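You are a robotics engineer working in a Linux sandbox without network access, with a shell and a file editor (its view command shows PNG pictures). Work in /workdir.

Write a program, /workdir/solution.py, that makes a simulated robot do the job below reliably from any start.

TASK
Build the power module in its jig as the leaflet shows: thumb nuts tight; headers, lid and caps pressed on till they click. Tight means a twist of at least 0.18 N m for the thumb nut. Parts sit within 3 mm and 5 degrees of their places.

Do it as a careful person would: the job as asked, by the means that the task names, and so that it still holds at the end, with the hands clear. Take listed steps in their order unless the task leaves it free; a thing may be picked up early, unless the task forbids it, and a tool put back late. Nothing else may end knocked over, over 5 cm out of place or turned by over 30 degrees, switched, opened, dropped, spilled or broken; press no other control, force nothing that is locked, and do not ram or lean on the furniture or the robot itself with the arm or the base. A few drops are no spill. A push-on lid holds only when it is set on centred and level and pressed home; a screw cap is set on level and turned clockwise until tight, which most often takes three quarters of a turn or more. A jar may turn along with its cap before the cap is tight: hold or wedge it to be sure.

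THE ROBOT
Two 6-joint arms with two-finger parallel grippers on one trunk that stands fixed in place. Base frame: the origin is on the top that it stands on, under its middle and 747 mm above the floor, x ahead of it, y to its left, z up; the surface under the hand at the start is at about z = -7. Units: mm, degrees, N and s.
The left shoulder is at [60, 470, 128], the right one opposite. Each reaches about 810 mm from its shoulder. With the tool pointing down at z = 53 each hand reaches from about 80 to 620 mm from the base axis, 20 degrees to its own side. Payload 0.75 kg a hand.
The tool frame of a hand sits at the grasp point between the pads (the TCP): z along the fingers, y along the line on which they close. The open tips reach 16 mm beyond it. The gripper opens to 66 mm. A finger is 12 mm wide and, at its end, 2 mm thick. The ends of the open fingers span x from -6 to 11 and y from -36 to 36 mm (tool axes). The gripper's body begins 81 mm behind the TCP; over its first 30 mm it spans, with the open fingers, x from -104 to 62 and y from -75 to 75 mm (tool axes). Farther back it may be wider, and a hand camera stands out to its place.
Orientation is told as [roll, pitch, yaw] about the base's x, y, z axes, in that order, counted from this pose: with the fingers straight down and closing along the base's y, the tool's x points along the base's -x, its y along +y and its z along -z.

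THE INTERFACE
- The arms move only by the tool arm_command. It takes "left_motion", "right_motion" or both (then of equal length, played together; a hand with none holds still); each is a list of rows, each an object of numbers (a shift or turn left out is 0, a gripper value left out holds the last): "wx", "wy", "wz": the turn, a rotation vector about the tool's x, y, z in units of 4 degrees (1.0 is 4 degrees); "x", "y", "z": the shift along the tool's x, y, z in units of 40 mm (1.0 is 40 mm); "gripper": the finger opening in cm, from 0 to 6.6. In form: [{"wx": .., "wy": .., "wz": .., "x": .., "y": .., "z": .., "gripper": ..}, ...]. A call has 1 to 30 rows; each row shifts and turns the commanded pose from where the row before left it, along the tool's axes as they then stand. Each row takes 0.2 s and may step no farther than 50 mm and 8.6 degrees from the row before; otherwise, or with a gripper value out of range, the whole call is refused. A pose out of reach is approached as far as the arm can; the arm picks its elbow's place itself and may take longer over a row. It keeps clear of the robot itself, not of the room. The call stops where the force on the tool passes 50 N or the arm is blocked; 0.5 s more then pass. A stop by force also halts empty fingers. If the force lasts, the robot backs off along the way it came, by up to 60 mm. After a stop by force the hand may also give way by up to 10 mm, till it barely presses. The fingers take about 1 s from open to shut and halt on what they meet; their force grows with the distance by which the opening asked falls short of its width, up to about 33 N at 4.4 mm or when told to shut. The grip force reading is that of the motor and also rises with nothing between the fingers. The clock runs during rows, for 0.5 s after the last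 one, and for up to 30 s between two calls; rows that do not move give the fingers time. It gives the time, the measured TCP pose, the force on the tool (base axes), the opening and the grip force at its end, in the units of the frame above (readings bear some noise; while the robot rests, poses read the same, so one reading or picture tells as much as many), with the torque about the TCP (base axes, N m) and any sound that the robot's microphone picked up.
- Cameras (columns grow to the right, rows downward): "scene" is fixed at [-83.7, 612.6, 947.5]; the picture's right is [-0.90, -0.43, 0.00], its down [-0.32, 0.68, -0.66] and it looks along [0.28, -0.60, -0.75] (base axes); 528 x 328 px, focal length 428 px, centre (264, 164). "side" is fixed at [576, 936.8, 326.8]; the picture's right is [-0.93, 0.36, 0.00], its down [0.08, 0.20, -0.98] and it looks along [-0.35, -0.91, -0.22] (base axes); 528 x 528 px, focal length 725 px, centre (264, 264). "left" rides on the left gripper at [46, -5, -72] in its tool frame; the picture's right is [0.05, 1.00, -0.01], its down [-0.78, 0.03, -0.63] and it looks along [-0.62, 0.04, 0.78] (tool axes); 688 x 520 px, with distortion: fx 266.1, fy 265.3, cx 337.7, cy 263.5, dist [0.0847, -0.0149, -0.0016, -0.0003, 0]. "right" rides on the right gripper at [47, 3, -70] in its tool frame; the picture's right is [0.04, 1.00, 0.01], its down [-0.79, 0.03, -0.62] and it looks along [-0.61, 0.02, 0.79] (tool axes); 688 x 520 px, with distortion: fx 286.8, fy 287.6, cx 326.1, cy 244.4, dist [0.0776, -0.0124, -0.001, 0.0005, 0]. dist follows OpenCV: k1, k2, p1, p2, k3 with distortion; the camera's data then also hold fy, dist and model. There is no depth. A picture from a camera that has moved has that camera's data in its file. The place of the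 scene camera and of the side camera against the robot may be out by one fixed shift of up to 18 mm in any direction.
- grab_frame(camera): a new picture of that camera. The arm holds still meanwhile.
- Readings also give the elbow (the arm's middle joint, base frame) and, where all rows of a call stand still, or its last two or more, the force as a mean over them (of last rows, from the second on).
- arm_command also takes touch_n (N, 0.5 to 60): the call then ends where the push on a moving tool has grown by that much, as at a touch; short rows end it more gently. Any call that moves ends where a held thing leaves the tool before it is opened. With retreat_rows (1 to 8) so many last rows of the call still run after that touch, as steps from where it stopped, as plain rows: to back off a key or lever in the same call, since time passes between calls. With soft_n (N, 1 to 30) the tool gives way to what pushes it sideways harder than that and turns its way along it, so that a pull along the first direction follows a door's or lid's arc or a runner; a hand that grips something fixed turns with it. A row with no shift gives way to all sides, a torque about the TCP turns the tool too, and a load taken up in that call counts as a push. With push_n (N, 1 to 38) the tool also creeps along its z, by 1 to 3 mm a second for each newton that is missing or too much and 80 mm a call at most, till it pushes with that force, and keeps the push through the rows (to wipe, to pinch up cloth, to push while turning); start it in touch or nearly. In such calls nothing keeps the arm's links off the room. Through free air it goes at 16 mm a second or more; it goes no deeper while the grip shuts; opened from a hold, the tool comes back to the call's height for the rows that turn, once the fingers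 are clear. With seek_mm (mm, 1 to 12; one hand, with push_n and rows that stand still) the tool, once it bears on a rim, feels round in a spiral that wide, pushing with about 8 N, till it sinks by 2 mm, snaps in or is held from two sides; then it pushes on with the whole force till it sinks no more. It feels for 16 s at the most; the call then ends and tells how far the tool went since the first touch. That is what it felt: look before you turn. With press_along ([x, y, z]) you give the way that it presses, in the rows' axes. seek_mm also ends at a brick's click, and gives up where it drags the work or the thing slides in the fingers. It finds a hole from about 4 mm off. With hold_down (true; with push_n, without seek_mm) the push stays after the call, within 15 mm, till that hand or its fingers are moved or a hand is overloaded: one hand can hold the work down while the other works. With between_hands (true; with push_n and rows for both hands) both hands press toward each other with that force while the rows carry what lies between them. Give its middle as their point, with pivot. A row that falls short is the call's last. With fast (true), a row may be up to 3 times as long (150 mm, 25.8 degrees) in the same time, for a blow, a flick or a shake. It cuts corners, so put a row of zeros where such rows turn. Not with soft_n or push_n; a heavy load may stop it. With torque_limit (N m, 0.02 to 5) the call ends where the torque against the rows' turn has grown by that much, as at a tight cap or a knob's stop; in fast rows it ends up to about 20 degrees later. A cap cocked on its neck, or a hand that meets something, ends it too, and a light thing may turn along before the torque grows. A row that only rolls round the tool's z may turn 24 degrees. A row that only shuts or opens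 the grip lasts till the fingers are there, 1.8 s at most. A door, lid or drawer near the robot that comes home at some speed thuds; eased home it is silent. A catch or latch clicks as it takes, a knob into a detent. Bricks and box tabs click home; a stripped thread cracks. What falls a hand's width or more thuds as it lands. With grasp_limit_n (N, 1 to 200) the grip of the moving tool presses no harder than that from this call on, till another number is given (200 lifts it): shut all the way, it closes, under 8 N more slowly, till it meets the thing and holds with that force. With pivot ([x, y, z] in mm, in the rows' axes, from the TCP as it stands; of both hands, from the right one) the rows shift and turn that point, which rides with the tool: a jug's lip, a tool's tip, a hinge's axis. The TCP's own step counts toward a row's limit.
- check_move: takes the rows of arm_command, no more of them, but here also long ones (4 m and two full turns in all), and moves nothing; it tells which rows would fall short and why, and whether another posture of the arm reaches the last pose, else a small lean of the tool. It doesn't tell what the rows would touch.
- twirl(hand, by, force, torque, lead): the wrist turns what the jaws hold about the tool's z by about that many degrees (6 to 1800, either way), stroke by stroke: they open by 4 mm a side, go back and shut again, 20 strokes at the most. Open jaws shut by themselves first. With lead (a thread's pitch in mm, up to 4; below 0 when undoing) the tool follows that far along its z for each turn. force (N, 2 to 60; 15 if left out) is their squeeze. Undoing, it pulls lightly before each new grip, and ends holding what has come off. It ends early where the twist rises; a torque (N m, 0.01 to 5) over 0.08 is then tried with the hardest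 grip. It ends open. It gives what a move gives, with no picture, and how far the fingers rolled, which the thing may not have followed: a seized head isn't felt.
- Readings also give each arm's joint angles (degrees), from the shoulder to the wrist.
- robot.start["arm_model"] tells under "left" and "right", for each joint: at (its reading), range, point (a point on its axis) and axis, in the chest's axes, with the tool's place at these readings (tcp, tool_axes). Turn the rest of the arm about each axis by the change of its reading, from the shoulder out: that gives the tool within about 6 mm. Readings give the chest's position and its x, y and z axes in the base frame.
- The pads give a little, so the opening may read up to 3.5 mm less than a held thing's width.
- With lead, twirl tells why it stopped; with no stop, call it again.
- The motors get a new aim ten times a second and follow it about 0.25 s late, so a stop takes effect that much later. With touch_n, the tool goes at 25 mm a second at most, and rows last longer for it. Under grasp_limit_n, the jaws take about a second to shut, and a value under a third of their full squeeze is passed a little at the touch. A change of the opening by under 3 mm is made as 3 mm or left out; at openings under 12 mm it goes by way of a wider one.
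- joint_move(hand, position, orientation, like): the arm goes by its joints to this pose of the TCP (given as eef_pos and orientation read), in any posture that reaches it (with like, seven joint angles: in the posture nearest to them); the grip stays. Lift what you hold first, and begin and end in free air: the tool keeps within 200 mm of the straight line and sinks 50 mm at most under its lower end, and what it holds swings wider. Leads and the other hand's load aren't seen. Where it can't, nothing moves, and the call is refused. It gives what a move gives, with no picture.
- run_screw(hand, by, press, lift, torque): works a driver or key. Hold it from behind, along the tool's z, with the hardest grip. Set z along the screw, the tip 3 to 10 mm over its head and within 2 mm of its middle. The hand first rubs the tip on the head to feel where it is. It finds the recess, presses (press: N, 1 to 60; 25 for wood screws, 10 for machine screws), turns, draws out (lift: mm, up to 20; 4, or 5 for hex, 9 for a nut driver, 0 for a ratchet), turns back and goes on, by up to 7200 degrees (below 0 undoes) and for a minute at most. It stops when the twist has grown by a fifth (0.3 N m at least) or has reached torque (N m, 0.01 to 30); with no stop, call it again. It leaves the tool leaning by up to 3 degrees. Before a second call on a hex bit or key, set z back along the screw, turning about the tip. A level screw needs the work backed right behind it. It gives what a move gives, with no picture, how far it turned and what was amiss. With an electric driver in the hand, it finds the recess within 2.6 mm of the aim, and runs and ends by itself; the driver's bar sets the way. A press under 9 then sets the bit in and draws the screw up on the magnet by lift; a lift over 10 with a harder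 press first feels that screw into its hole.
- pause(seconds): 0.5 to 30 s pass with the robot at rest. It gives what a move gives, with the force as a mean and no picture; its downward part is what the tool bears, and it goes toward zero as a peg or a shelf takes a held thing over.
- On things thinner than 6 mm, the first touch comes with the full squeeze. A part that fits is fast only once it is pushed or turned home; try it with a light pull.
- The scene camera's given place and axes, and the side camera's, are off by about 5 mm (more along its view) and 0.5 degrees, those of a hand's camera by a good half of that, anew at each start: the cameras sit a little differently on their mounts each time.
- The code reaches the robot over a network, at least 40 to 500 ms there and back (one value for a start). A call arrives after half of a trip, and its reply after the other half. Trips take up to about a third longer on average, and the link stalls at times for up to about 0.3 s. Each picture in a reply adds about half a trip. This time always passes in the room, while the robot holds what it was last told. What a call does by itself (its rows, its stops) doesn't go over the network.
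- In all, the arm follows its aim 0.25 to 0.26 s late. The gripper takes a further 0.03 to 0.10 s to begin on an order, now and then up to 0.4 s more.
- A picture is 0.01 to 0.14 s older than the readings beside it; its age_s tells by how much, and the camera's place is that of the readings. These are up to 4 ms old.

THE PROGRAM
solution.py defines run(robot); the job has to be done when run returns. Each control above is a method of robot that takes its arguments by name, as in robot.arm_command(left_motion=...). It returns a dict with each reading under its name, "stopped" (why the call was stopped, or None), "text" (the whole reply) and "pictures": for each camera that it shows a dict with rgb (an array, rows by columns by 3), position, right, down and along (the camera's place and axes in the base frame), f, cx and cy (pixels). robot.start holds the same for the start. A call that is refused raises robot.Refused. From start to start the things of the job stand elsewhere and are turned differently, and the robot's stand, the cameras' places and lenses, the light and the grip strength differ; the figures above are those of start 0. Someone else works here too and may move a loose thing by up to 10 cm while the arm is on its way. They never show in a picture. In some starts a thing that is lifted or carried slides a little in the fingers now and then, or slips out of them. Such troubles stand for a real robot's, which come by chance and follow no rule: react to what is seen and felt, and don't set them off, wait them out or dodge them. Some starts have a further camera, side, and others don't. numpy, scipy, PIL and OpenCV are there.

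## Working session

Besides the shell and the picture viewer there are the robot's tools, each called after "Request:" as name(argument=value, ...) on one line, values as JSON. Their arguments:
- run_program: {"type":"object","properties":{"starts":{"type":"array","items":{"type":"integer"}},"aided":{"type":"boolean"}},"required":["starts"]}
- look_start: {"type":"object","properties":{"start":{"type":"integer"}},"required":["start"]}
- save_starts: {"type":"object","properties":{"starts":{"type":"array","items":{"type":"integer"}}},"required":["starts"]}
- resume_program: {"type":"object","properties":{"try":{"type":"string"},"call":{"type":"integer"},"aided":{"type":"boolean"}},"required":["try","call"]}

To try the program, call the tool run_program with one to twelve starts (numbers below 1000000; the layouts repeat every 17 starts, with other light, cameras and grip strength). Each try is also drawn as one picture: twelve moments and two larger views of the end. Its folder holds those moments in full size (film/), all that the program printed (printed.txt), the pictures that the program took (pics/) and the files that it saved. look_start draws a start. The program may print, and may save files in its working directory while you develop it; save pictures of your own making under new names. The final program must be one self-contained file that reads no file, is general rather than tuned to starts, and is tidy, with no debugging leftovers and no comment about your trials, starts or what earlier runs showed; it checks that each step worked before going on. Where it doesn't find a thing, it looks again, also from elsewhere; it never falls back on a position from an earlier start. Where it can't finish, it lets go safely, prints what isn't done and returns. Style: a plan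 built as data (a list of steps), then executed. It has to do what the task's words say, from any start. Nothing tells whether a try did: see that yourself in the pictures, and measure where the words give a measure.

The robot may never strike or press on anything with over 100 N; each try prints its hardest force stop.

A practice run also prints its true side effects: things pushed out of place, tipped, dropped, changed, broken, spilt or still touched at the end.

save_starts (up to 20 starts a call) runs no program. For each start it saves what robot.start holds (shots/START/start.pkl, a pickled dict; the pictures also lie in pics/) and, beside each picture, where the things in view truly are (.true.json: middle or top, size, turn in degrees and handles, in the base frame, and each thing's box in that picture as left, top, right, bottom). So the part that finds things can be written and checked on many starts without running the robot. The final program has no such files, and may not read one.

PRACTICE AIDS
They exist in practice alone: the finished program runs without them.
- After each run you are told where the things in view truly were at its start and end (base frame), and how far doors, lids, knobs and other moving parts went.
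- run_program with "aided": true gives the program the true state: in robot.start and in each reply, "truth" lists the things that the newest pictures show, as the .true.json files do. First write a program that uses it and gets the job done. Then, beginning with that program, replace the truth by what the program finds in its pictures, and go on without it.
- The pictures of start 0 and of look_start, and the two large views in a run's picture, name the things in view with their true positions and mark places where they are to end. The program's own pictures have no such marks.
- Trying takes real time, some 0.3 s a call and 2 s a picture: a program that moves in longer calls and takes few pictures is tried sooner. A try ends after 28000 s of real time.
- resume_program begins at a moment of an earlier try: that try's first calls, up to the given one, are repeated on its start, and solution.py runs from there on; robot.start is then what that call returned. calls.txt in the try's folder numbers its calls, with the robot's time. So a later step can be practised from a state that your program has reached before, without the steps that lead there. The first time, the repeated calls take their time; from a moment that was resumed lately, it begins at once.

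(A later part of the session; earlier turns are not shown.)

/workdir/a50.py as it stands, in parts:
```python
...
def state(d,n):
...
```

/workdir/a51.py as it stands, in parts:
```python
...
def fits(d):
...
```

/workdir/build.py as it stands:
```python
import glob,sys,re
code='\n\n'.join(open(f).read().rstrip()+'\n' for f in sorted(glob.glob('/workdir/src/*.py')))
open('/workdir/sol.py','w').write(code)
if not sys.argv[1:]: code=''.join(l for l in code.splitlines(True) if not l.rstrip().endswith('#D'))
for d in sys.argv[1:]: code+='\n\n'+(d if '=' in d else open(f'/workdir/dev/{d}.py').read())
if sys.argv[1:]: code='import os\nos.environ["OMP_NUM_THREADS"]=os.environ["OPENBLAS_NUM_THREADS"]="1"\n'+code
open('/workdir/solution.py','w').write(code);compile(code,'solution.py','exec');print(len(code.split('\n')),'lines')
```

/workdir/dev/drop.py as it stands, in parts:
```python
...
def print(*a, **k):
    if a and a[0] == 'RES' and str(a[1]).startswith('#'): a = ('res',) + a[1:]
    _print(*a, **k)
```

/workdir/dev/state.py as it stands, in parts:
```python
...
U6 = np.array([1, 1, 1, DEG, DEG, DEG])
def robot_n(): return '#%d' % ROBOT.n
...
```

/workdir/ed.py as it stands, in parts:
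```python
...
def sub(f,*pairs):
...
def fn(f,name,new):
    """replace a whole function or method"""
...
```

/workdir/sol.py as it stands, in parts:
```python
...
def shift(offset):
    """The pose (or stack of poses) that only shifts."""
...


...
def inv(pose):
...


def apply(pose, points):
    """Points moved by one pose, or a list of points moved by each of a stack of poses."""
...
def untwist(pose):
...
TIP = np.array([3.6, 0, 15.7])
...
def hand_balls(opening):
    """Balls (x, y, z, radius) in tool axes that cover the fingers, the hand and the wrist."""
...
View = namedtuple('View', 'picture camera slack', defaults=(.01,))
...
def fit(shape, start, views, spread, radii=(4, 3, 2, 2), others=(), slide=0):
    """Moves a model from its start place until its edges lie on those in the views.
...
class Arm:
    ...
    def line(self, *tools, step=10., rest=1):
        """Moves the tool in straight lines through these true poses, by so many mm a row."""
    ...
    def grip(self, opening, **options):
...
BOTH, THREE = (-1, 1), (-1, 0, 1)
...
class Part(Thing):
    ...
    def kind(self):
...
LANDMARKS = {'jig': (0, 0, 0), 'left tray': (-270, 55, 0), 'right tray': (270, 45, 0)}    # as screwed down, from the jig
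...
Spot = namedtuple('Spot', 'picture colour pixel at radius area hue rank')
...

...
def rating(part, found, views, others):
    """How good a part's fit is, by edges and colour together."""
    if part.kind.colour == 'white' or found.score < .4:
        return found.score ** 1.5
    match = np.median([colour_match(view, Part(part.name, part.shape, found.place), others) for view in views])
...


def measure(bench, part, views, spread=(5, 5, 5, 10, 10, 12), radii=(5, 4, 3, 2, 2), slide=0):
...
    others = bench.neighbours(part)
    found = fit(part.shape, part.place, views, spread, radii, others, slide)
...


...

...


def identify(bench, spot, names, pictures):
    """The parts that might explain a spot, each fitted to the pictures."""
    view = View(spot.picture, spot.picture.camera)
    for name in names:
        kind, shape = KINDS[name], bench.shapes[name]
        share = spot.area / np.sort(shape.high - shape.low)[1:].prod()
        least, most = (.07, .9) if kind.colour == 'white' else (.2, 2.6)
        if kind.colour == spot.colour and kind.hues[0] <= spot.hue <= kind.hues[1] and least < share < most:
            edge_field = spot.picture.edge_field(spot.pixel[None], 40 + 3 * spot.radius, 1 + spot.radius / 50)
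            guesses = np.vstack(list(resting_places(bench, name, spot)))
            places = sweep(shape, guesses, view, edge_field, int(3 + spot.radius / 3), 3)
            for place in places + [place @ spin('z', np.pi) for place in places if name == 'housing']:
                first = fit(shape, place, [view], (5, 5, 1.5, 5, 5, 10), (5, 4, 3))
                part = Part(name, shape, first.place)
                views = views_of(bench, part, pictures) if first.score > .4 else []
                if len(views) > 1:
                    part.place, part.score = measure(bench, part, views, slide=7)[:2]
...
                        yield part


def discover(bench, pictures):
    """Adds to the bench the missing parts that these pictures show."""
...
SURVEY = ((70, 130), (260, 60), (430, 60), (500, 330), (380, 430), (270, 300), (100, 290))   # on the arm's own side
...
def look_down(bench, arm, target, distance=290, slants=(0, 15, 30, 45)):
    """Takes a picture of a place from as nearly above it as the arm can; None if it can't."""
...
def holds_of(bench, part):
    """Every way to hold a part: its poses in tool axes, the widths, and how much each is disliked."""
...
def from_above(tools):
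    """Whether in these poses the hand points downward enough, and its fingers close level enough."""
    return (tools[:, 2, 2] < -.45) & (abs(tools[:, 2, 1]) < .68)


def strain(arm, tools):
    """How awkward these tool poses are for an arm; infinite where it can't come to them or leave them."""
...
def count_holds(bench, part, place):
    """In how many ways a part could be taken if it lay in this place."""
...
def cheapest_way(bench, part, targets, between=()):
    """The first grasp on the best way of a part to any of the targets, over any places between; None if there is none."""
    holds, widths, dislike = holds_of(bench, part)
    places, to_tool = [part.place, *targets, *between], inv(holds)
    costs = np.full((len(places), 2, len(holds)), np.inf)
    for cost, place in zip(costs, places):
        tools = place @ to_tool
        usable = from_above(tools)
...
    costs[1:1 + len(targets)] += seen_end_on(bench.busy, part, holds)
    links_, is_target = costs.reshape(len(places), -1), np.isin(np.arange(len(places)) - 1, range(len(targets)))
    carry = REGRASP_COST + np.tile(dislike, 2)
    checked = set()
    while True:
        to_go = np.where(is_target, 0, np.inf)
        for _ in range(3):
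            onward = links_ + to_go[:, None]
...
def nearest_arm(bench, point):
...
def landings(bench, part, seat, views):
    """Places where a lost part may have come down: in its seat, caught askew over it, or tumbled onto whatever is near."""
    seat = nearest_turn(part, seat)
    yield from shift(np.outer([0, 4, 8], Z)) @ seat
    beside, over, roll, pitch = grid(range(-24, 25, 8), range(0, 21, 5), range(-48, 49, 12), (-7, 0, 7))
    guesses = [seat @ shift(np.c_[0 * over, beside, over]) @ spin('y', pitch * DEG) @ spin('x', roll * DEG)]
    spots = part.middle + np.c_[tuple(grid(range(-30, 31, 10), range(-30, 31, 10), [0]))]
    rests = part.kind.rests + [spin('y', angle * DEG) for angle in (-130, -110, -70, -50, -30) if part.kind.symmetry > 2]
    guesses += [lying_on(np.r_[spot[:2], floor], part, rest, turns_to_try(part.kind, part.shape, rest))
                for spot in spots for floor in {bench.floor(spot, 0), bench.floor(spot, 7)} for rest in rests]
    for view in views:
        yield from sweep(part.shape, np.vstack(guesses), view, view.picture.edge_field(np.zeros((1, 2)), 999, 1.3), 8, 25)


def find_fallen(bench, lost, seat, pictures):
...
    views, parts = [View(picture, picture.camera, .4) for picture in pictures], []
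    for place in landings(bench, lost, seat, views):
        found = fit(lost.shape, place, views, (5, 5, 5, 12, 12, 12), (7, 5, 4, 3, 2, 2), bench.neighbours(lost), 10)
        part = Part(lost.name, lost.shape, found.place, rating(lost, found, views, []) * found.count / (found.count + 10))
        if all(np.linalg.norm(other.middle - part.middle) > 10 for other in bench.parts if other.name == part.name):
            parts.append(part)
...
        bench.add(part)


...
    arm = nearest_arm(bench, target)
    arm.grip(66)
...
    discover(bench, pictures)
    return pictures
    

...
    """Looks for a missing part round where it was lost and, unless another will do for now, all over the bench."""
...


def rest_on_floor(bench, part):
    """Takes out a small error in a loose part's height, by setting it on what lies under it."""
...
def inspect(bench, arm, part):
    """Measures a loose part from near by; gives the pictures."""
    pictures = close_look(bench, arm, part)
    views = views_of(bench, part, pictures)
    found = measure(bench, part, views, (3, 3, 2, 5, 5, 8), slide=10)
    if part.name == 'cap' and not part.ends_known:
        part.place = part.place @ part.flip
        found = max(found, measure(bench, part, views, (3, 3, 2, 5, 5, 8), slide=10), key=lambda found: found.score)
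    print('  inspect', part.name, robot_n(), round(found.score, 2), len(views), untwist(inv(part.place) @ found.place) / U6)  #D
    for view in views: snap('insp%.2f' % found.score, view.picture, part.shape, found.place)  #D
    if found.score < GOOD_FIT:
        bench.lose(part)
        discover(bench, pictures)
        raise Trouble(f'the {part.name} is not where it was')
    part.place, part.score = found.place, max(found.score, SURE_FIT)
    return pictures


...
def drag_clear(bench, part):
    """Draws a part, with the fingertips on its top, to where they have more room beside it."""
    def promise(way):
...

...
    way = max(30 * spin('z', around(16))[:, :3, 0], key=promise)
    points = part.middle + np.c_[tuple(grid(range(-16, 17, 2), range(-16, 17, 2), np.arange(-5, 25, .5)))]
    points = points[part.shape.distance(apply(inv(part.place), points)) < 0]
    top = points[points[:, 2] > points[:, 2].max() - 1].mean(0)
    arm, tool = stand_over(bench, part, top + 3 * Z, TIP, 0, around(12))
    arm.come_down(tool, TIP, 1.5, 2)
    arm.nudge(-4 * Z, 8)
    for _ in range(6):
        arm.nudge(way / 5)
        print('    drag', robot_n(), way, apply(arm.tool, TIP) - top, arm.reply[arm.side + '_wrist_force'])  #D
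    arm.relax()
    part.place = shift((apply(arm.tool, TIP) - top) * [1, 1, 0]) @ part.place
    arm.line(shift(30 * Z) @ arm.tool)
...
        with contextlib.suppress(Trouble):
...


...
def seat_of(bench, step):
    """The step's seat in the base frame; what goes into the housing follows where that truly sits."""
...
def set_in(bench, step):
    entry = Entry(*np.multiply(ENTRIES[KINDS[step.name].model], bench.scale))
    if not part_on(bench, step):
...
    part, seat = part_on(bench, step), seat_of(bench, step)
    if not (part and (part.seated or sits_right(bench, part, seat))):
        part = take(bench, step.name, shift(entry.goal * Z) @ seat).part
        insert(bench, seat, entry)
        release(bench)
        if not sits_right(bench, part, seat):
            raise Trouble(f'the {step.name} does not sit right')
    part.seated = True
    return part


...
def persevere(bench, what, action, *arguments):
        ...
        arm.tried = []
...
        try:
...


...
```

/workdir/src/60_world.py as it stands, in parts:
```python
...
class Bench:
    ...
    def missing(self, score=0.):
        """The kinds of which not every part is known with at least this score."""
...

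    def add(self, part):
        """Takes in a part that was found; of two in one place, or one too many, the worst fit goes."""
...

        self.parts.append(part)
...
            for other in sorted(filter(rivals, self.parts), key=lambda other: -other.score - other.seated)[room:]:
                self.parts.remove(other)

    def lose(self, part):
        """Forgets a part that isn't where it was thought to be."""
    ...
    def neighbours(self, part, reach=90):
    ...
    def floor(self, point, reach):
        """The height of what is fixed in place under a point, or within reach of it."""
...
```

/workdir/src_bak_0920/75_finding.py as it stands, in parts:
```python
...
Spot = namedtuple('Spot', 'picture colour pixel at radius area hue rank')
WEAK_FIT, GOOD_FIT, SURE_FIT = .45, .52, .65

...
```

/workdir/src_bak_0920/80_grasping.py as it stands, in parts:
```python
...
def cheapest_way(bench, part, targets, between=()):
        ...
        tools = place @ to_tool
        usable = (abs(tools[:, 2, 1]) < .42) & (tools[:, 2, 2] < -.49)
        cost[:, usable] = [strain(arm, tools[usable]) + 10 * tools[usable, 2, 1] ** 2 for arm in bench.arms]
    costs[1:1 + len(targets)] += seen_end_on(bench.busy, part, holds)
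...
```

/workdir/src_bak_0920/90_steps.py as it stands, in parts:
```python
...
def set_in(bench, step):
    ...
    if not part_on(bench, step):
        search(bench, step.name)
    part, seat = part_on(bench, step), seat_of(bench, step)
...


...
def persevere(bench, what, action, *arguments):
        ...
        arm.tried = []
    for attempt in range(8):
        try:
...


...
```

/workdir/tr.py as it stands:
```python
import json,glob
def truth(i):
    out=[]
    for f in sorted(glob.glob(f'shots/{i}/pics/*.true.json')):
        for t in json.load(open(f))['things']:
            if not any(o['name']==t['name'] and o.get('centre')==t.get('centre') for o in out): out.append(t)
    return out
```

```bash
cd /workdir && cat > /tmp/e1.py <<'EOF'
from ed import *
sub(82,"for angle in (-115, -65, -35) if","for angle in (-130, -110, -70, -50, -30) if")
fn(82,'find_fallen','''
def find_fallen(bench, lost, seat, pictures):
    """Seeks a lost part by its edges, since among other things it may make no patch of colour of its own."""
    views, parts = [View(picture, picture.camera, .4) for picture in pictures], []
    for place in landings(bench, lost, seat, views):
        found = fit(lost.shape, place, views, (5, 5, 5, 12, 12, 12), (7, 5, 4, 3, 2, 2), bench.neighbours(lost), 10)
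        part = Part(lost.name, lost.shape, found.place, rating(lost, found, views, []) * found.count / (found.count + 10))
        if all(np.linalg.norm(other.middle - part.middle) > 10 for other in bench.parts if other.name == part.name):
            parts.append(part)
    part = max(parts, key=lambda part: part.score)
    print('  fallen', robot_n(), part.name, round(part.score, 2), untwist(inv(seat) @ part.place) / U6)  #D
    if part.score > FALLEN_FIT and len(views) > 1:
        bench.add(part)


def look_for_parts(bench, point, distance):
    """Looks for missing parts round a point, from above and at a slant; gives the pictures."""
    target = np.r_[point[:2], bench.floor(point, 7)]
    arm = nearest_arm(bench, target)
    arm.grip(66)
    pictures = list(filter(None, [look_down(bench, arm, target, distance, slants) for slants in ((0, 15, 30), (25, 40))]))
    discover(bench, pictures)
    return pictures
''')
fn(82,'search','''
def search(bench, name, seat):
    """Looks for a missing part round where it was lost and, unless another will do for now, all over the bench."""
    for lost, distance in itertools.product(bench.lost, (180, 280)):
        if lost.name == name and name in bench.missing(SURE_FIT if distance > 200 else .8):
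            find_fallen(bench, lost, seat, look_for_parts(bench, lost.middle, distance))
    bench.lost = [lost for lost in bench.lost if lost.name != name or name in bench.missing()]
    for distance, sign, (x, y) in itertools.product((220, 300), BOTH, SURVEY):
        if name in bench.missing() and not bench.loose(name):
            look_for_parts(bench, (x, y * sign), distance)
''')
sub(75,"WEAK_FIT, GOOD_FIT, SURE_FIT = .45, .52, .65","WEAK_FIT, GOOD_FIT, FALLEN_FIT, SURE_FIT = .45, .52, .56, .65",
"    return found.score * np.clip(.4 + .7 * match, 0, 1)",
"    pale_side_shows = part.name == 'substrate' and found.place[2, 2] < .5\n    return found.score * np.clip(.4 + .7 * match + .25 * pale_side_shows, 0, 1)",
'''    """Fits a loose part to the views, and rates the fit."""''',
'''    """Fits a loose part to the views and rates the fit; colour in front of seated parts only counts for a part that is known."""''',
"    return found._replace(score=rating(part, found, views, others))",
"    return found._replace(score=rating(part, found, views, [other for other in others if not (other.seated and part in bench.parts)]))")
fn(60,'add','''
    def add(self, part):
        """Takes in a part that was found; of two in one place, or one too many, the worst fit goes."""
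        def in_its_place(other):
            return np.linalg.norm(other.middle - part.middle) < 10 and (other.name == part.name or not other.seated)

        self.parts.append(part)
        for rivals, room in ((in_its_place, 1), (lambda other: other.name == part.name, part.kind.count)):
            for other in sorted(filter(rivals, self.parts), key=lambda other: -other.score - other.seated)[room:]:
                self.parts.remove(other)
''')
sub(90,"search(bench, step.name)","search(bench, step.name, seat_of(bench, step))","for attempt in range(8):","for attempt in range(12):")
sub(75,"                    part.place, part.score = measure(bench, part, views, slide=7)[:2]\n                    yield part",
"                    part.place, part.score = measure(bench, part, views, slide=7)[:2]\n                    if not sunk(bench, part):\n                        yield part",
"def identify(",'''def sunk(bench, part):
    """Whether a part would lie deep in the bench, a tray or the jig, as one does that is fitted to a label there."""
    skin = apply(part.place, part.shape.skin) + 9 * Z
    return skin[:, 2].min() < bench.top or any(
        (thing.shape.distance(apply(inv(thing.place), skin)) < 0).mean() > .1 for thing in map(bench.fixtures.get, LANDMARKS))


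def identify(''')
sub(80,"(abs(tools[:, 2, 1]) < .42)","(abs(tools[:, 2, 1]) < .68)",
"        cost[:, usable] = [strain(arm, tools[usable]) + 10 * tools[usable, 2, 1] ** 2 for arm in bench.arms]",
"        slope = abs(tools[usable, 2, 1])\n        cost[:, usable] = [strain(arm, tools[usable]) + 10 * slope ** 2 + 15 * (slope > .42) for arm in bench.arms]")
sub(85,'''        gaps = bench.distance(apply(shift(np.linspace(0, way, 7) + 2 * Z) @ part.place, part.shape.skin), [part])
        return gaps.min() >= min(gaps[0].min(), 0), count_holds(bench, part, shift(way) @ part.place), gaps.sum()

''','''        track = apply(shift(np.linspace(0, way, 7) + 2 * Z) @ part.place, part.shape.skin)
        gaps = bench.distance(track, [part, *loose])
        return gaps.min() >= min(gaps[0].min(), 0), count_holds(bench, part, shift(way) @ part.place), bench.distance(track, [part]).sum()

    loose = [other for other in bench.neighbours(part, part.shape.high[0] + 25) if not other.seated]
''','''    part.place = shift((apply(arm.tool, TIP) - top) * [1, 1, 0]) @ part.place
    arm.line(shift(30 * Z) @ arm.tool)
''','''    part.place = shift((apply(arm.tool, TIP) - top) * [1, 1, 0]) @ part.place
    arm.line(shift(30 * Z) @ arm.tool)
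    for other in filter(bench.parts.__contains__, loose):
        with contextlib.suppress(Trouble):
            inspect(bench, arm, other)
''')
EOF
PYTHONPATH=. python3 /tmp/e1.py; python3 build.py log state main; cat > a54.py <<'EOF'
from a51 import *
d,n,name='029_start10',588,'substrate'
b=state(d,n);place=[f for f in fits(d) if f[1]<=n and f[0].startswith('insp')][-1][3]
part=min(b.loose(name),key=lambda p:np.linalg.norm(p.middle-place[:3,3]));part.place=place
print(apply(place,part.shape.skin)[:,2].min()-b.top, [apply(place,np.array([0,8,z])*b.scale)[2]-b.top for z in (16,20,24,34)])
holds,widths,dis=holds_of(b,part);tools=place@inv(holds);u=from_above(tools)&(abs(tools[:,2,1])<.1)
balls=hand_balls(widths[0]+12)
for t,h,k in zip(tools[u],holds[u],dis[u]):
    g=b.distance(apply(t,balls[:,:3]),[part])-balls[:,3]-np.clip(-balls[:,2]/16,0,6)
    own=part.shape.distance(apply(inv(h),balls[:,:3]))-balls[:,3]
    print(round(np.degrees(np.arccos(-t[2,2]))),round(np.degrees(np.arccos(-h[2,2]))),round(t[2,0],1),round(k,1),round(g.min(),1),balls[g.argmin()],round(own.min(),1))
EOF
python3 a54.py
```

```text
2262 lines
-0.2535172946518385 [np.float64(9.874988161638779), np.float64(8.829974951338375), np.float64(7.784961741037971), np.float64(5.172428715286963)]
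46 60 0.7 0.0 -28.4 [ -97.  -11. -111.   19.] 6.4
54 53 0.8 0.0 -27.9 [ -78.  -11. -121.   19.] 6.4
61 45 0.9 0.0 -47.2 [ -97.   11. -111.   19.] 6.4
61 45 -0.9 0.0 -22.2 [-11. -32. -85.  19.] 6.4
54 52 -0.8 0.0 -25.3 [ 11. -32. -85.  19.] 6.4
46 60 -0.7 0.0 -24.6 [ 52.  -5. -80.  14.] 6.4
46 60 0.7 5.0 -26.1 [ -97.  -11. -111.   19.] 6.4
56 50 0.8 5.0 -31.2 [ -97.   11. -111.   19.] 6.4
46 60 0.7 5.1 -29.6 [ -97.  -11. -111.   19.] 6.4
56 50 0.8 5.1 -34.7 [ -97.   11. -111.   19.] 6.4
56 50 -0.8 5.0 -24.5 [ 11. -32. -85.  19.] 6.4
46 60 -0.7 5.0 -22.3 [ 52.  -5. -80.  14.] 6.4
56 50 -0.8 5.1 -24.3 [ 11. -32. -85.  19.] 6.4
46 60 -0.7 5.1 -25.8 [ 52.  -5. -80.  14.] 6.4
```

```bash
cd /workdir && cat > /tmp/e1.py <<'EOF'
from ed import *
sub(82,"    part.place, part.score = found.place, max(found.score, SURE_FIT)\n","    part.place, part.score = found.place, max(found.score, SURE_FIT)\n    rest_on_floor(bench, part)\n")
EOF
PYTHONPATH=. python3 /tmp/e1.py; sed -i "s/^    _print(\*a, \*\*k)/    _print(*a, **k)/" dev/drop.py; python3 build.py log state main drop "DEV.update(tries=11)"; cat a23.py | head -30; timeout 500 python3 a23.py '027_start5[3-5]'
```

```text
2297 lines
"""discover offline on the survey pictures of full runs; compare with truth"""
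from a10 import *
from tr import truth
log=[];sol.print=lambda *a:log.append(a)
def setup(d):
    b=state(d)[0];n=int(sorted(glob.glob(f'runs/{d}/state_*.pkl'))[0][-8:-4])
    b.parts=[];b.shapes={name:model(kind.model,b.scale) for name,kind in KINDS.items()}
    return b,pics(d,b,4,n)
if __name__=='__main__':
  for a in sys.argv[1:]:
    for d in sorted(glob.glob(f'runs/{a}')):
        d=d[5:]
        if not glob.glob(f'runs/{d}/state_*'): continue
        b,P=setup(d);t0=time.time();log.clear();discover(b,P)
        i=int(d.split('start')[1]);T=truth(i) if os.path.exists(f'shots/{i}') else []
        bad=[p.name for p in b.parts if T and min([np.linalg.norm(p.middle-t['centre']) for t in T if all(w in t['name'] for w in p.name.split())]+[99])>9]
        print(d,'%.0fs'%(time.time()-t0),'missing',b.missing(),'far',bad,' '.join('%s:%.2f'%(p.name[:3],p.score) for p in sorted(b.parts,key=lambda p:p.name) if p.score<.75 or p.name in('lid','housing')))
027_start53 11s missing [] far [] blu:0.69 cap:0.73 cap:0.71 hou:0.95 lid:0.86 nut:0.56 nut:0.57 yel:0.66
027_start54 20s missing [] far [] blu:0.73 cap:0.74 hou:0.92 lid:0.65 nut:0.68 nut:0.70 sub:0.65
027_start55 12s missing [] far [] hou:0.94 lid:0.89 nut:0.71 nut:0.74
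```

```bash
cd /workdir && ls && cat build.py && wc -l src/*.py && tail -30 solution.py
```

```text
__pycache__
a1.py
a10.py
a11.py
a12.py
a13.py
a14.py
a15.py
a2.py
a20.py
a21.py
a22.py
a23.py
a24.py
a25.py
a26.py
a27.py
a28.py
a29.py
a3.py
a30.py
a31.py
a32.py
a33.py
a34.py
a35.py
a36.py
a37.py
a38.py
a39.py
a4.py
a40.py
a41.py
a42.py
a43.py
a44.py
a45.py
a46.py
a47.py
a48.py
a49.py
a5.py
a50.py
a51.py
a52.py
a53.py
a54.py
a6.py
a7.py
a8.py
a9.py
an1.py
an10.py
an11.py
an12.py
an13.py
an14.py
an15.py
an16.py
an2.py
an3.py
an4.py
an5.py
an6.py
an7.py
an8.py
an9.py
ba.py
build.py
dev
ed.py
jig0.pkl
jig1.pkl
kin.py
lay.py
lg.sh
mont.py
off.py
par1.pkl
par2.pkl
parts.pkl
pics
poses.pkl
poses2.pkl
recal.py
runs
shots
sn.py
sol.py
solution.py
src
src_bak_0345
src_bak_0515
src_bak_0700
src_bak_0900
src_bak_0920
st.py
start0
tl.py
tr.py
v
vis0.py
import glob,sys,re
code='\n\n'.join(open(f).read().rstrip()+'\n' for f in sorted(glob.glob('/workdir/src/*.py')))
open('/workdir/sol.py','w').write(code)
if not sys.argv[1:]: code=''.join(l for l in code.splitlines(True) if not l.rstrip().endswith('#D'))
for d in sys.argv[1:]: code+='\n\n'+(d if '=' in d else open(f'/workdir/dev/{d}.py').read())
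if sys.argv[1:]: code='import os\nos.environ["OMP_NUM_THREADS"]=os.environ["OPENBLAS_NUM_THREADS"]="1"\n'+code
open('/workdir/solution.py','w').write(code);compile(code,'solution.py','exec');print(len(code.split('\n')),'lines')
   211 src/10_geometry.py
    30 src/20_hand.py
   217 src/30_vision.py
   263 src/40_arm.py
    87 src/50_models.py
   136 src/60_world.py
   133 src/70_calibration.py
   130 src/75_finding.py
   121 src/78_survey.py
   192 src/80_grasping.py
   165 src/82_looking.py
   238 src/85_handling.py
   212 src/90_steps.py
  2135 total
    DEV['bench'] = bench
    DEV['fuse'] = int(_rng.integers(5, 36) if _rng.random() < .8 else _rng.integers(36, 70)) if _rng.random() < DEV.get('p', .4) else 10 ** 6
    _pick(bench, grasp, pictures)
def _let_go(arm, row):
    DEV['fuse'] = 10 ** 6; g = DEV['bench'].held
    _command(arm, [{**r, 'gripper': min(g.width + 5, 66) / 10} for r in row] + [STILL])
    arm.grip(0); arm.aim = arm.resting_aim
    print('  DROP', robot_n(), g.part.name, apply(arm.tool @ g.hold, g.part.shape.middle), apply(inv(DEV['bench'].fixtures['jig'].place) @ arm.tool @ g.hold, g.part.shape.middle))
    raise Trouble('let go')
def _cmd(self, rows, **options):
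    if 'bench' in DEV and DEV['bench'].held:
        if DEV['fuse'] < len(rows):
            k = max(DEV['fuse'], 0); DEV['fuse'] = 10 ** 6
            if k: _command(self, rows[:k])
            _let_go(self, rows[k:k + 3])
        DEV['fuse'] -= len(rows)
    return _command(self, rows, **options)
def _jmp(self, aim):
    if 'bench' in DEV and DEV['bench'].held:
        DEV['fuse'] -= 4
        if DEV['fuse'] < 0: _let_go(self, [STILL] * 3)
    return _jump(self, aim)
Arm.command, Arm.jump = _cmd, _jmp
_print = print
def print(*a, **k):
    if a and a[0] == 'RES' and str(a[1]).startswith('#'): a = ('res',) + a[1:]
    _print(*a, **k)


DEV.update(tries=11)
```

```bash
cd /workdir && cat src/10_geometry.py src/20_hand.py src/40_arm.py
```

```text
"""Builds the power module in its jig, as the leaflet shows.

The hand cameras first calibrate both arms against the jig. Every part is then found by its
colour, measured by fitting the edges of its model, carried to its seat and checked there.
Lengths are in mm, forces in N; a "place" is a 4 x 4 pose in the base frame.
"""
import contextlib
import itertools
import re
from collections import namedtuple
from dataclasses import dataclass

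import cv2
import numpy as np

DEG = np.pi / 180
X, Y, Z = np.eye(3)


# ---------------------------------------------------------------- geometry

def unit(v):
    return v / (np.linalg.norm(v, axis=-1, keepdims=True) + 1e-12)


def shift(offset):
    """The pose (or stack of poses) that only shifts."""
    offset = np.asarray(offset, float)
    pose = np.tile(np.eye(4), offset.shape[:-1] + (1, 1))
    pose[..., :3, 3] = offset
    return pose


def spin(axis, angle):
    """The pose (or stack of poses) that only turns about axis 'x', 'y' or 'z'."""
    i, j = {'x': (1, 2), 'y': (2, 0), 'z': (0, 1)}[axis]
    pose = np.tile(np.eye(4), np.shape(angle) + (1, 1))
    pose[..., i, i] = pose[..., j, j] = np.cos(angle)
    pose[..., j, i], pose[..., i, j] = np.sin(angle), -np.sin(angle)
    return pose


def inv(pose):
    result = pose.copy()
    result[..., :3, :3] = np.swapaxes(pose[..., :3, :3], -1, -2)
    result[..., :3, 3:] = -result[..., :3, :3] @ pose[..., :3, 3:]
    return result


def apply(pose, points):
    """Points moved by one pose, or a list of points moved by each of a stack of poses."""
    moved = np.asarray(points, float) @ np.swapaxes(pose[..., :3, :3], -1, -2)
    return moved + (pose[:3, 3] if pose.ndim == 2 else pose[..., None, :3, 3])


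def twist(vector):
    """The pose for a shift and a rotation vector."""
    pose = shift(vector[:3])
    pose[:3, :3] = cv2.Rodrigues(np.asarray(vector[3:6], float))[0]
    return pose


def untwist(pose):
    turn = pose[:3, :3]
    sine = (turn - turn.T)[[2, 0, 1], [1, 2, 0]] / 2
    angle = np.arctan2(np.linalg.norm(sine), (np.trace(turn) - 1) / 2)
    return np.r_[pose[:3, 3], unit(sine) * angle if angle < 3 else cv2.Rodrigues(turn)[0].ravel()]


def adjoint(pose):
    """Carries a small twist from a pose's own axes to those of its parent."""
    turn = pose[:3, :3]
    return np.block([[turn, np.cross(pose[:3, 3], turn.T).T], [np.zeros((3, 3)), turn]])


def angle_between(a, b):
    return np.arccos(np.clip((unit(a) * unit(b)).sum(-1), -1, 1))


def turn_onto(a, b):
    """The shortest turn that takes direction a to direction b."""
    return twist(np.r_[0, 0, 0, unit(np.cross(a, b)) * angle_between(a, b)])


def grid(*axes):
    """Every combination of the given values, one flat array for each axis."""
    return [a.ravel() for a in np.meshgrid(*[np.asarray(a, float) for a in axes], indexing='ij')]


def around(count):
    return np.arange(count) * 2 * np.pi / count


DOWN = spin('y', np.pi)


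# ---------------------------------------------------------------- shapes

Disc = namedtuple('Disc', 'diameter x y', defaults=(0, 0))
Solid = namedtuple('Solid', 'outline foot top edges', defaults=('top foot side',))
Mark = namedtuple('Mark', 'outline height facing', defaults=(1,))


def box(length, width, x=0, y=0):
    return np.array([[-1, -1], [1, -1], [1, 1], [-1, 1]]) * [length / 2, width / 2] + [x, y]


def at_height(points, z):
    return np.c_[points, np.full(len(points), float(z))]


def trace(outline, step):
    """Points along a disc or an anticlockwise polygon, with their outward normals."""
    if isinstance(outline, Disc):
        angles = around(max(10, int(np.pi * outline.diameter / min(step, 2.5))))
        normals = np.c_[np.cos(angles), np.sin(angles)]
        return outline[1:] + outline.diameter / 2 * normals, normals
    points, normals = [], []
    for a, b in zip(outline, np.roll(outline, -1, 0)):
        count = max(3, int(np.linalg.norm(b - a) / step))
        points.append(a + np.outer((np.arange(count) + .75) / (count + .5), b - a))
        normals.append(np.tile(unit(b - a)[::-1] * [1, -1], (count, 1)))
    return np.vstack(points), np.vstack(normals)


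class Hull:
    """A union of convex bodies, each given by its planes (outward normal, distance)."""

    def __init__(self, bodies):
        self.planes = np.vstack(bodies)
        self.first = np.cumsum([0] + [len(body) for body in bodies[:-1]])

    def distance(self, points):
        beyond = points @ self.planes[:, :3].T - self.planes[:, 3]
        return np.maximum.reduceat(beyond, self.first, 1).min(1)

    def hides(self, points, eye, grow=-.15):
        """Whether the hull lies between each point and the eye."""
        beyond = points @ self.planes[:, :3].T - self.planes[:, 3] - grow
        slope = (eye - points) @ self.planes[:, :3].T
        slope[abs(slope) < 1e-9] = 1e-9
        enter = np.maximum.reduceat(np.where(slope < 0, -beyond / slope, 0), self.first, 1)
        leave = np.minimum.reduceat(np.where(slope > 0, -beyond / slope, 1), self.first, 1)
        return (np.maximum(enter, 0) < np.minimum(leave, 1)).any(1)


class Shape(Hull):
    """A model made of upright prisms and flat marks, with the edges that a camera sees."""

    def __init__(self, solids, marks=(), step=3, scale=1.):
        bodies, skin, edges, rounds = [], [], [np.zeros((0, 12))], [np.zeros((0, 5))]
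        for outline, foot, top, shown in solids:
            points, normals = trace(outline, step)
            out = at_height(normals, 0)
            for name, z, facing in (('top', top, Z), ('foot', foot, -Z)):
                skin.append(at_height(points[::4], z))
                if name in shown:
                    edges.append(np.c_[at_height(points, z), np.cross(Z, out), out, 0 * out + facing])
                if 'outline' in shown:
                    edges.append(np.c_[at_height(points, z), np.cross(Z, out), np.tile(-facing[2] * out + .08 * Z, 2)])
            count = int((top - foot) / step) if 'side' in shown else 0
            heights = foot + (top - foot) * (np.arange(count) + .75) / (count + .5)
            if isinstance(outline, Disc):
                rounds += [[[outline.x, outline.y, outline.diameter / 2, z, way]] for z in heights for way in (-1, 1)]
                walls = np.c_[np.cos(around(12)), np.sin(around(12))]
                reach = walls @ outline[1:] + .485 * outline.diameter
            else:
                walls = unit(np.roll(outline, -1, 0) - outline)[:, ::-1] * [1, -1]
                reach = (walls * outline).sum(1)
                out = at_height(walls, 0)
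                edges += [np.c_[at_height(outline, z), 0 * out + Z, out, np.roll(out, 1, 0)] for z in heights]
            bodies.append(np.vstack([np.c_[at_height(walls, 0), reach], [0, 0, 1, top], [0, 0, -1, -foot]]))
        for outline, z, facing in marks:
            points, normals = trace(outline, step)
            out = at_height(normals, 0)
            edges.append(np.c_[at_height(points, z), np.cross(Z, out), 0 * out + facing * Z, 0 * out + facing * Z])
        super().__init__(bodies)
        self.edges, self.rounds, self.skin = np.vstack(edges), np.vstack(rounds), np.vstack(skin) * scale
        self.planes[:, 3] *= scale
        self.edges[:, :3] *= scale
        self.rounds[:, :4] *= scale
        self.low, self.high = self.skin.min(0), self.skin.max(0)
        self.middle = (self.low + self.high) / 2

    def seen_from(self, eye):
        """The edge points that an eye sees, and the way that the edge runs at each."""
        points, along, face, other_face = np.split(self.edges, 4, 1)
        sight = unit(eye - points)
        facing = np.maximum((sight * face).sum(1), (sight * other_face).sum(1)) > .08
        x, y, radius, z, way = self.rounds.T
        bearing = np.arctan2(eye[1] - y, eye[0] - x)
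        bearing += way * np.arccos(radius / np.maximum(radius, np.hypot(eye[0] - x, eye[1] - y)))
        limbs = np.c_[x + radius * np.cos(bearing), y + radius * np.sin(bearing), z]
        points, along = np.vstack([points[facing], limbs]), np.vstack([along[facing], 0 * limbs + Z])
        seen = (abs((unit(eye - points) * along).sum(1)) < .97) & ~self.hides(points, eye)
        return points[seen], along[seen]


@dataclass(eq=False)
class Thing:
    name: str
    shape: Hull
    place: np.ndarray

    @property
    def middle(self):
        return apply(self.place, self.shape.middle)

    def hides(self, points, eye, grow):
        local = inv(self.place)
        return self.shape.hides(apply(local, points), apply(local, eye), grow)
# ---------------------------------------------------------------- the hand's shape

# Sections of a finger in tool axes: z, least and greatest x, inner and outer y beyond half the opening.
FINGER = np.array([[15.7, -1.2, 8.5, .2, 1.9], [0, -7.5, 11.8, 1.4, 8.7], [-20, -15.5, 16.2, 3, 17.7],
                   [-40, -23.2, 22.5, 4.5, 25.5], [-50, -25, 28, 5.8, 26.7], [-72, -21, 21, 7, 30]])
TIP = np.array([3.6, 0, 15.7])


def finger_corners(depths, opening, grow=0.):
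    """Corners of both fingers' sections at the given tool z: [finger, section, corner, xyz]."""
    z, x0, x1, y0, y1 = [np.interp(depths, FINGER[::-1, 0], column[::-1]) for column in FINGER.T]
    corners = np.stack([np.c_[x, y + opening / 2, z + grow]
                        for x in (x0 - grow, x1 + grow) for y in (y0 - grow, y1 + grow)], 1)
    return np.stack([corners, corners * [1, -1, 1]])


def hand_balls(opening):
    """Balls (x, y, z, radius) in tool axes that cover the fingers, the hand and the wrist."""
    corners = finger_corners([15.7, 12, 8, 4, 0, -6, -13, -21, -30, -40, -50, -62], opening)
    fingers = np.concatenate([corners, (corners[:, :, :2] + corners[:, :, 2:]) / 2], 2).reshape(-1, 3)
    rail = [(x, y, -85, 19) for x in (-11, 11) for y in range(-64, 65, 16)]
    camera = [(52, y, -80, 14) for y in (-5, 5)]
    bracket = [(x, y, z, 19) for x, z in ((-97, -111), (-78, -121), (-55, -124), (-30, -105)) for y in (-11, 11)]
    wrist = [(0, 0, z, 42) for z in (-130, -165, -200)]
    return np.vstack([np.c_[fingers, np.clip(-fingers[:, 2] / 15, 0, 4)], rail, camera, bracket, wrist])


def coarse_hand_balls(opening):
    balls = hand_balls(opening)
    return balls[(balls[:, 3] > 4) | np.isin(balls[:, 2], (15.7, -13, -50))]
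# ---------------------------------------------------------------- the arms

UPPER_ARM, FOREARM, HAND = np.array([59.55, 0, 300]), 300., 199.75
LIMITS = np.array([[-120, -95, 24, -160, 14, -170], [120, 66, 165, 160, 121, 170]]) * DEG
COMPLIANCE = np.array([1, .25, .3, .45, .35, 3]) * DEG / 1000      # radians for each N mm at a joint
SAG = np.array([0, .16, .25, .35, .27, 0]) * DEG / 1000            # the same for the arm's own weight
DEAD_BAND = np.array([.27, .12, .5, .15, .15, .38]) * DEG          # how far friction lets a joint trail
DEAD_BAND_PER_LOAD = np.array([0, .085, 0, 0, 0, 0]) * DEG / 1000
STILL = {'x': 0.}


class Trouble(Exception):
    """Something didn't go as planned; the step may be tried anew."""


class GiveUp(Exception):
    """The job can't be finished."""


def links(joints):
    """The six joints' frames and then the tool's, from the shoulder; joints may be a stack."""
    frames, frame = [], np.eye(4)
    for axis, angle, link in zip('zyyzyz', np.moveaxis(joints, -1, 0),
                                 (0 * Z, UPPER_ARM, FOREARM * Z, 0 * Z, HAND * Z, 0 * Z)):
        frames.append(frame @ spin(axis, angle))
        frame = frames[-1] @ shift(link)
    return frames + [frame]


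def joints_for(tool):
    """The joint angles for a tool pose, or a stack of them, from the shoulder; nan if out of reach."""
    x, y, z = np.moveaxis(tool[..., :3, 3] - HAND * tool[..., :3, 2], -1, 0)
    upper, crank = np.linalg.norm(UPPER_ARM), np.arctan2(UPPER_ARM[0], UPPER_ARM[2])
    cosine = (x * x + y * y + z * z - upper ** 2 - FOREARM ** 2) / (2 * upper * FOREARM)
    bend = np.arccos(np.where(abs(cosine) < 1.05, np.clip(cosine, -1, 1), np.nan))
    waist = np.arctan2(y, x)
    lean = np.arctan2(np.hypot(x, y), z) - np.arctan2(FOREARM * np.sin(bend), upper + FOREARM * cosine)
    wrist = spin('y', -lean - bend) @ spin('z', -waist) @ tool
    return np.stack([waist, lean - crank, bend + crank, np.arctan2(wrist[..., 1, 2], wrist[..., 0, 2]),
                     np.arccos(np.clip(wrist[..., 2, 2], -1, 1)), np.arctan2(wrist[..., 2, 1], -wrist[..., 2, 0])], -1)


def joint_axes(frames):
    return np.array([frame[:3, k] for frame, k in zip(frames, (2, 1, 1, 2, 1, 2))])


def torques(frames, point, force):
    """What a force at a point of the hand asks of each joint."""
    levers = point - np.array([frame[:3, 3] for frame in frames[:6]])
    return (np.cross(levers, force) * joint_axes(frames)).sum(1)


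def weight_torques(frames, payload):
    shoulder, elbow, wrist, tool = [frames[k][:3, 3] for k in (1, 2, 4, 6)]
    weights = [(1, 7.8, .32 * shoulder + .68 * elbow), (2, 7.2, .37 * elbow + .63 * wrist),
               (4, 9.4, .51 * wrist + .49 * tool), (4, payload, tool)]
    return sum(torques(frames, point, -weight * Z) * (np.arange(6) <= last) for last, weight, point in weights)


def spare_travel(joints):
    """The least distance of any joint from its limits, in degrees; negative beyond them."""
    return np.nan_to_num(np.minimum(joints - LIMITS[0], LIMITS[1] - joints).min(-1) / DEG, nan=-99)


def own_gap(joints, opening):
    """How far the hand is from the zones round its own base and upper arm that the robot keeps it out of."""
    frames, balls = links(np.nan_to_num(joints)), coarse_hand_balls(opening)
    gaps = [np.maximum(np.hypot(at[..., 0], at[..., 1]) - radius, at[..., 2] - top) - balls[:, 3]
            for at, radius, top in ((apply(frames[6], balls[:, :3]), 105, -40),
                                    (apply(inv(frames[1]) @ frames[6], balls[:, :3]), 40, 250))]
    return np.minimum(*gaps).min(-1)


class Arm:
    """One arm: its readings, its calibration, and motion that allows for sag and friction."""

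    clicks = 0      # how many it has heard

    def __init__(self, robot, side):
        self.robot, self.side = robot, side
        self.sign = 1 if side == 'left' else -1
        self.shoulder = shift(np.add(robot.start['chest position'], [60, 470 * self.sign, 0]))
        self.errors = np.zeros(18)          # twist of the base, offsets of the joints, twist of the camera
        self.calibrated = False
        self.grey = (120, 120, 105)         # how the camera shows the trays
        self.payload = 0.
        self.trail = np.zeros((3, 6))       # what each joint has lately trailed beyond the model, by direction
        self.tried = []                     # the tool poses that it has worked in during this step
        self.note(robot.start)
        self.aim = self.reading
        self.mounts = []
        self.photograph()

    def note(self, reply):
        roll, pitch, yaw = np.array(reply[self.side + '_orientation']) * DEG
        self.reading = shift(reply[self.side + '_eef_pos']) @ spin('z', yaw) @ spin('y', pitch) @ spin('x', roll) @ DOWN
        self.joints = self.joints_read_at(self.reading)
        self.opening = reply[self.side + '_grip_width']
        self.reply = reply

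    def photograph(self):
        raw = self.robot.grab_frame(camera=self.side)['pictures'][self.side]
        if not self.calibrated:
            self.mounts.append(untwist(inv(self.reading) @ camera_pose(raw)))
            self.mount = twist(np.mean(self.mounts, 0))
        return Picture(raw, self)

    @property
    def base(self):
        return self.shoulder @ twist(self.errors[:6])

    @property
    def eye(self):
        """The camera's true pose in tool axes."""
        return self.mount @ twist(self.errors[12:])

    @property
    def tool(self):
        return self.tool_at(self.joints)

    def joints_read_at(self, reading):
        return joints_for(inv(self.shoulder) @ reading)

    def frames_at(self, joints):
        return [self.base @ frame for frame in links(joints + self.errors[6:12])]

    def tool_at(self, joints):
        return self.base @ links(joints + self.errors[6:12])[-1]

    def solve(self, tool):
        """The joint readings at which the tool truly has this pose."""
        return joints_for(inv(self.base) @ tool) - self.errors[6:12]

    def aim_for(self, joints, way=0):
        """The joint angles to ask for, past these by what the joints will sag and trail when they come this way."""
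        load = weight_torques(links(joints), self.payload)
        return joints - SAG * load + way * (DEAD_BAND + DEAD_BAND_PER_LOAD * abs(load)) + self.trail[way, range(6)]

    @property
    def resting_aim(self):
        """The pose that the robot is being asked for, as told by where the arm rests."""
        return self.shoulder @ links(self.aim_for(self.joints))[-1]

    def call(self, control, **arguments):
        """Works one of the robot's controls; false if a row fell short. A stop or a refusal raises Trouble."""
        try:
            self.note(getattr(self.robot, control)(**arguments))
        except self.robot.Refused as refusal:
            self.aim = self.resting_aim
            raise Trouble(f'the {self.side} arm was refused a move: {refusal}') from None
        self.clicks += bool(re.search(r'heard:.*(snap|click)', self.reply['text']))
        fell_short = 'out of reach' in self.reply['text']
        if self.reply['stopped'] or fell_short:
            self.aim = self.resting_aim
        if self.reply['stopped']:
            raise Trouble(f'the {self.side} arm stopped: {self.reply["stopped"]}')
        return not fell_short

    def command(self, rows, **options):
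        return all([self.call('arm_command', **{self.side + '_motion': rows[first:first + 30]}, **options)
                    for first in range(0, len(rows), 30)])

    def send(self, aims, rest=1):
        """Asks for these joint angles one after the other, then rests for so many rows."""
        rows = []
        if np.isnan(aims).any():
            raise Trouble(f'a pose is out of the {self.side} arm\'s reach')
        for aim in self.shoulder @ links(np.array(aims))[-1]:
            step = untwist(inv(self.aim) @ aim)
            count = int(max(np.linalg.norm(step[:3]) / 49, np.linalg.norm(step[3:]) / (8.5 * DEG))) + 1
            for k in range(count):
                row = untwist(inv(twist(step * k / count)) @ twist(step * (k + 1) / count))
                rows.append(dict(zip(('x', 'y', 'z', 'wx', 'wy', 'wz'), map(float, row / np.repeat([40, 4 * DEG], 3)))))
            self.aim = aim
        if not self.command(rows + [STILL] * rest):
            self.jump(aims[-1])

    def follow(self, path, rest=1):
        """Moves through these joint angles."""
        aims, reached, way = [], self.joints, np.zeros(6, int)
        for joints in path:
            moving = abs(joints - reached) > np.array([.03, .05, .08, .1, .12, .15]) * DEG
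            way = np.where(moving, np.where(joints > reached, 1, -1), way)
            reached = np.where(moving, joints, reached)
            aims.append(self.aim_for(joints, way))
        self.send(aims, rest)

    def line(self, *tools, step=10., rest=1):
        """Moves the tool in straight lines through these true poses, by so many mm a row."""
        path, here = [], self.tool
        for tool in tools:
            move = untwist(inv(here) @ tool)
            count = int(max(np.linalg.norm(move[:3]) / step, np.linalg.norm(move[3:]) / (5 * DEG))) + 1
            path += [here @ twist(move * (k + 1) / count) for k in range(count)]
            here = tool
        self.follow(self.solve(np.array(path)), rest)

    def jump(self, aim):
        """Asks for joint angles near by as one joint move, which is truer than rows and ends any drift between them."""
        if np.isnan(aim).any():
            raise Trouble(f'a pose is out of the {self.side} arm\'s reach')
        pose = self.shoulder @ links(aim)[-1]
        turn = pose @ DOWN
        angles = np.arctan2(turn[2, 1], turn[2, 2]), -np.arcsin(turn[2, 0]), np.arctan2(turn[1, 0], turn[0, 0])
        as_read = np.insert(aim * np.where([1, 0, 0, 1, 0, 1], -self.sign, 1), 2, 0)
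        self.call('joint_move', hand=self.side, position=pose[:3, 3].tolist(),
                  orientation=np.degrees(angles).tolist(), like=np.degrees(as_read).tolist())
        self.aim = pose

    def relax(self):
        """Stays in place and stops pushing."""
        with contextlib.suppress(Trouble):
            self.jump(self.aim_for(self.joints))

    def come_down(self, tool, point, tolerance, tries=4):
        """Lowers the tool onto a pose in free air, anew if need be, until a point of it lands within tolerance.

        Every joint comes from the same side each time, so that its friction is alike and can be learnt.
        """
        goal = self.solve(tool)
        back = self.solve(shift(9 * Z) @ tool) - goal
        way = np.where(back * [0, 1, 1, 1, 1, 0] < 0, 1, -1)
        back = -way * np.maximum(abs(back), np.array([.3, .3, .5, .4, .4, .6]) * DEG)
        for attempt in range(tries):
            self.jump(self.aim_for(goal + back, np.where(goal + back > self.joints, 1, -1)))
            self.jump(self.aim_for(goal, way))
            miss = apply(self.tool, point) - apply(tool, point)
            print('    down', robot_n(), miss, (self.joints - goal) / DEG)  #D
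            if attempt and miss[2] > 2:
                break
            self.trail[way, range(6)] += (.5 if attempt else .7) * np.clip(goal - self.joints, -.4 * DEG, .4 * DEG)
            self.trail = np.clip(self.trail, -.6 * DEG, .6 * DEG)
            if np.linalg.norm(miss * [1, 1, .6]) < tolerance * (1 + attempt / 6):
                break

    def nudge(self, offset, force=0.):
        """Shifts the aim by an offset, and beyond that by what it takes to press down this much harder."""
        frames = self.frames_at(self.joints)
        change = self.solve(shift(offset) @ frames[6]) - self.joints
        self.jump(self.joints_read_at(self.aim) + change + COMPLIANCE * torques(frames, apply(frames[6], TIP), -force * Z))

    def roll(self, angle):
        """Turns the hand clockwise about its own axis by so many degrees."""
        count = int(np.ceil(abs(angle) / 23))
        self.aim = self.aim @ spin('z', angle * DEG)
        self.command([{'wz': angle / count / 4}] * count)

    @property
    def twist_felt(self):
        """The torque against a clockwise turn of the hand, in N m."""
        return -self.reading[:3, 2] @ self.reply[self.side + '_moment']

    @property
    def force_felt(self):
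        return np.linalg.norm(self.reply[self.side + '_wrist_force'])

    def wiggle(self, angle):
        """Rocks the wrist by so many degrees to all sides, so that a held part slips off the ledge that it bears on."""
        aim, star = self.joints_read_at(self.aim), np.repeat(3 * around(7), 2)
        self.send([*(aim + angle * DEG * np.c_[0 * star, 0 * star, 0 * star, np.cos(star), np.sin(star), np.sin(2 * star)]), aim])

    def grip(self, opening, **options):
        self.command([{'gripper': float(np.clip(opening, 0, 66)) / 10}], **options)
```

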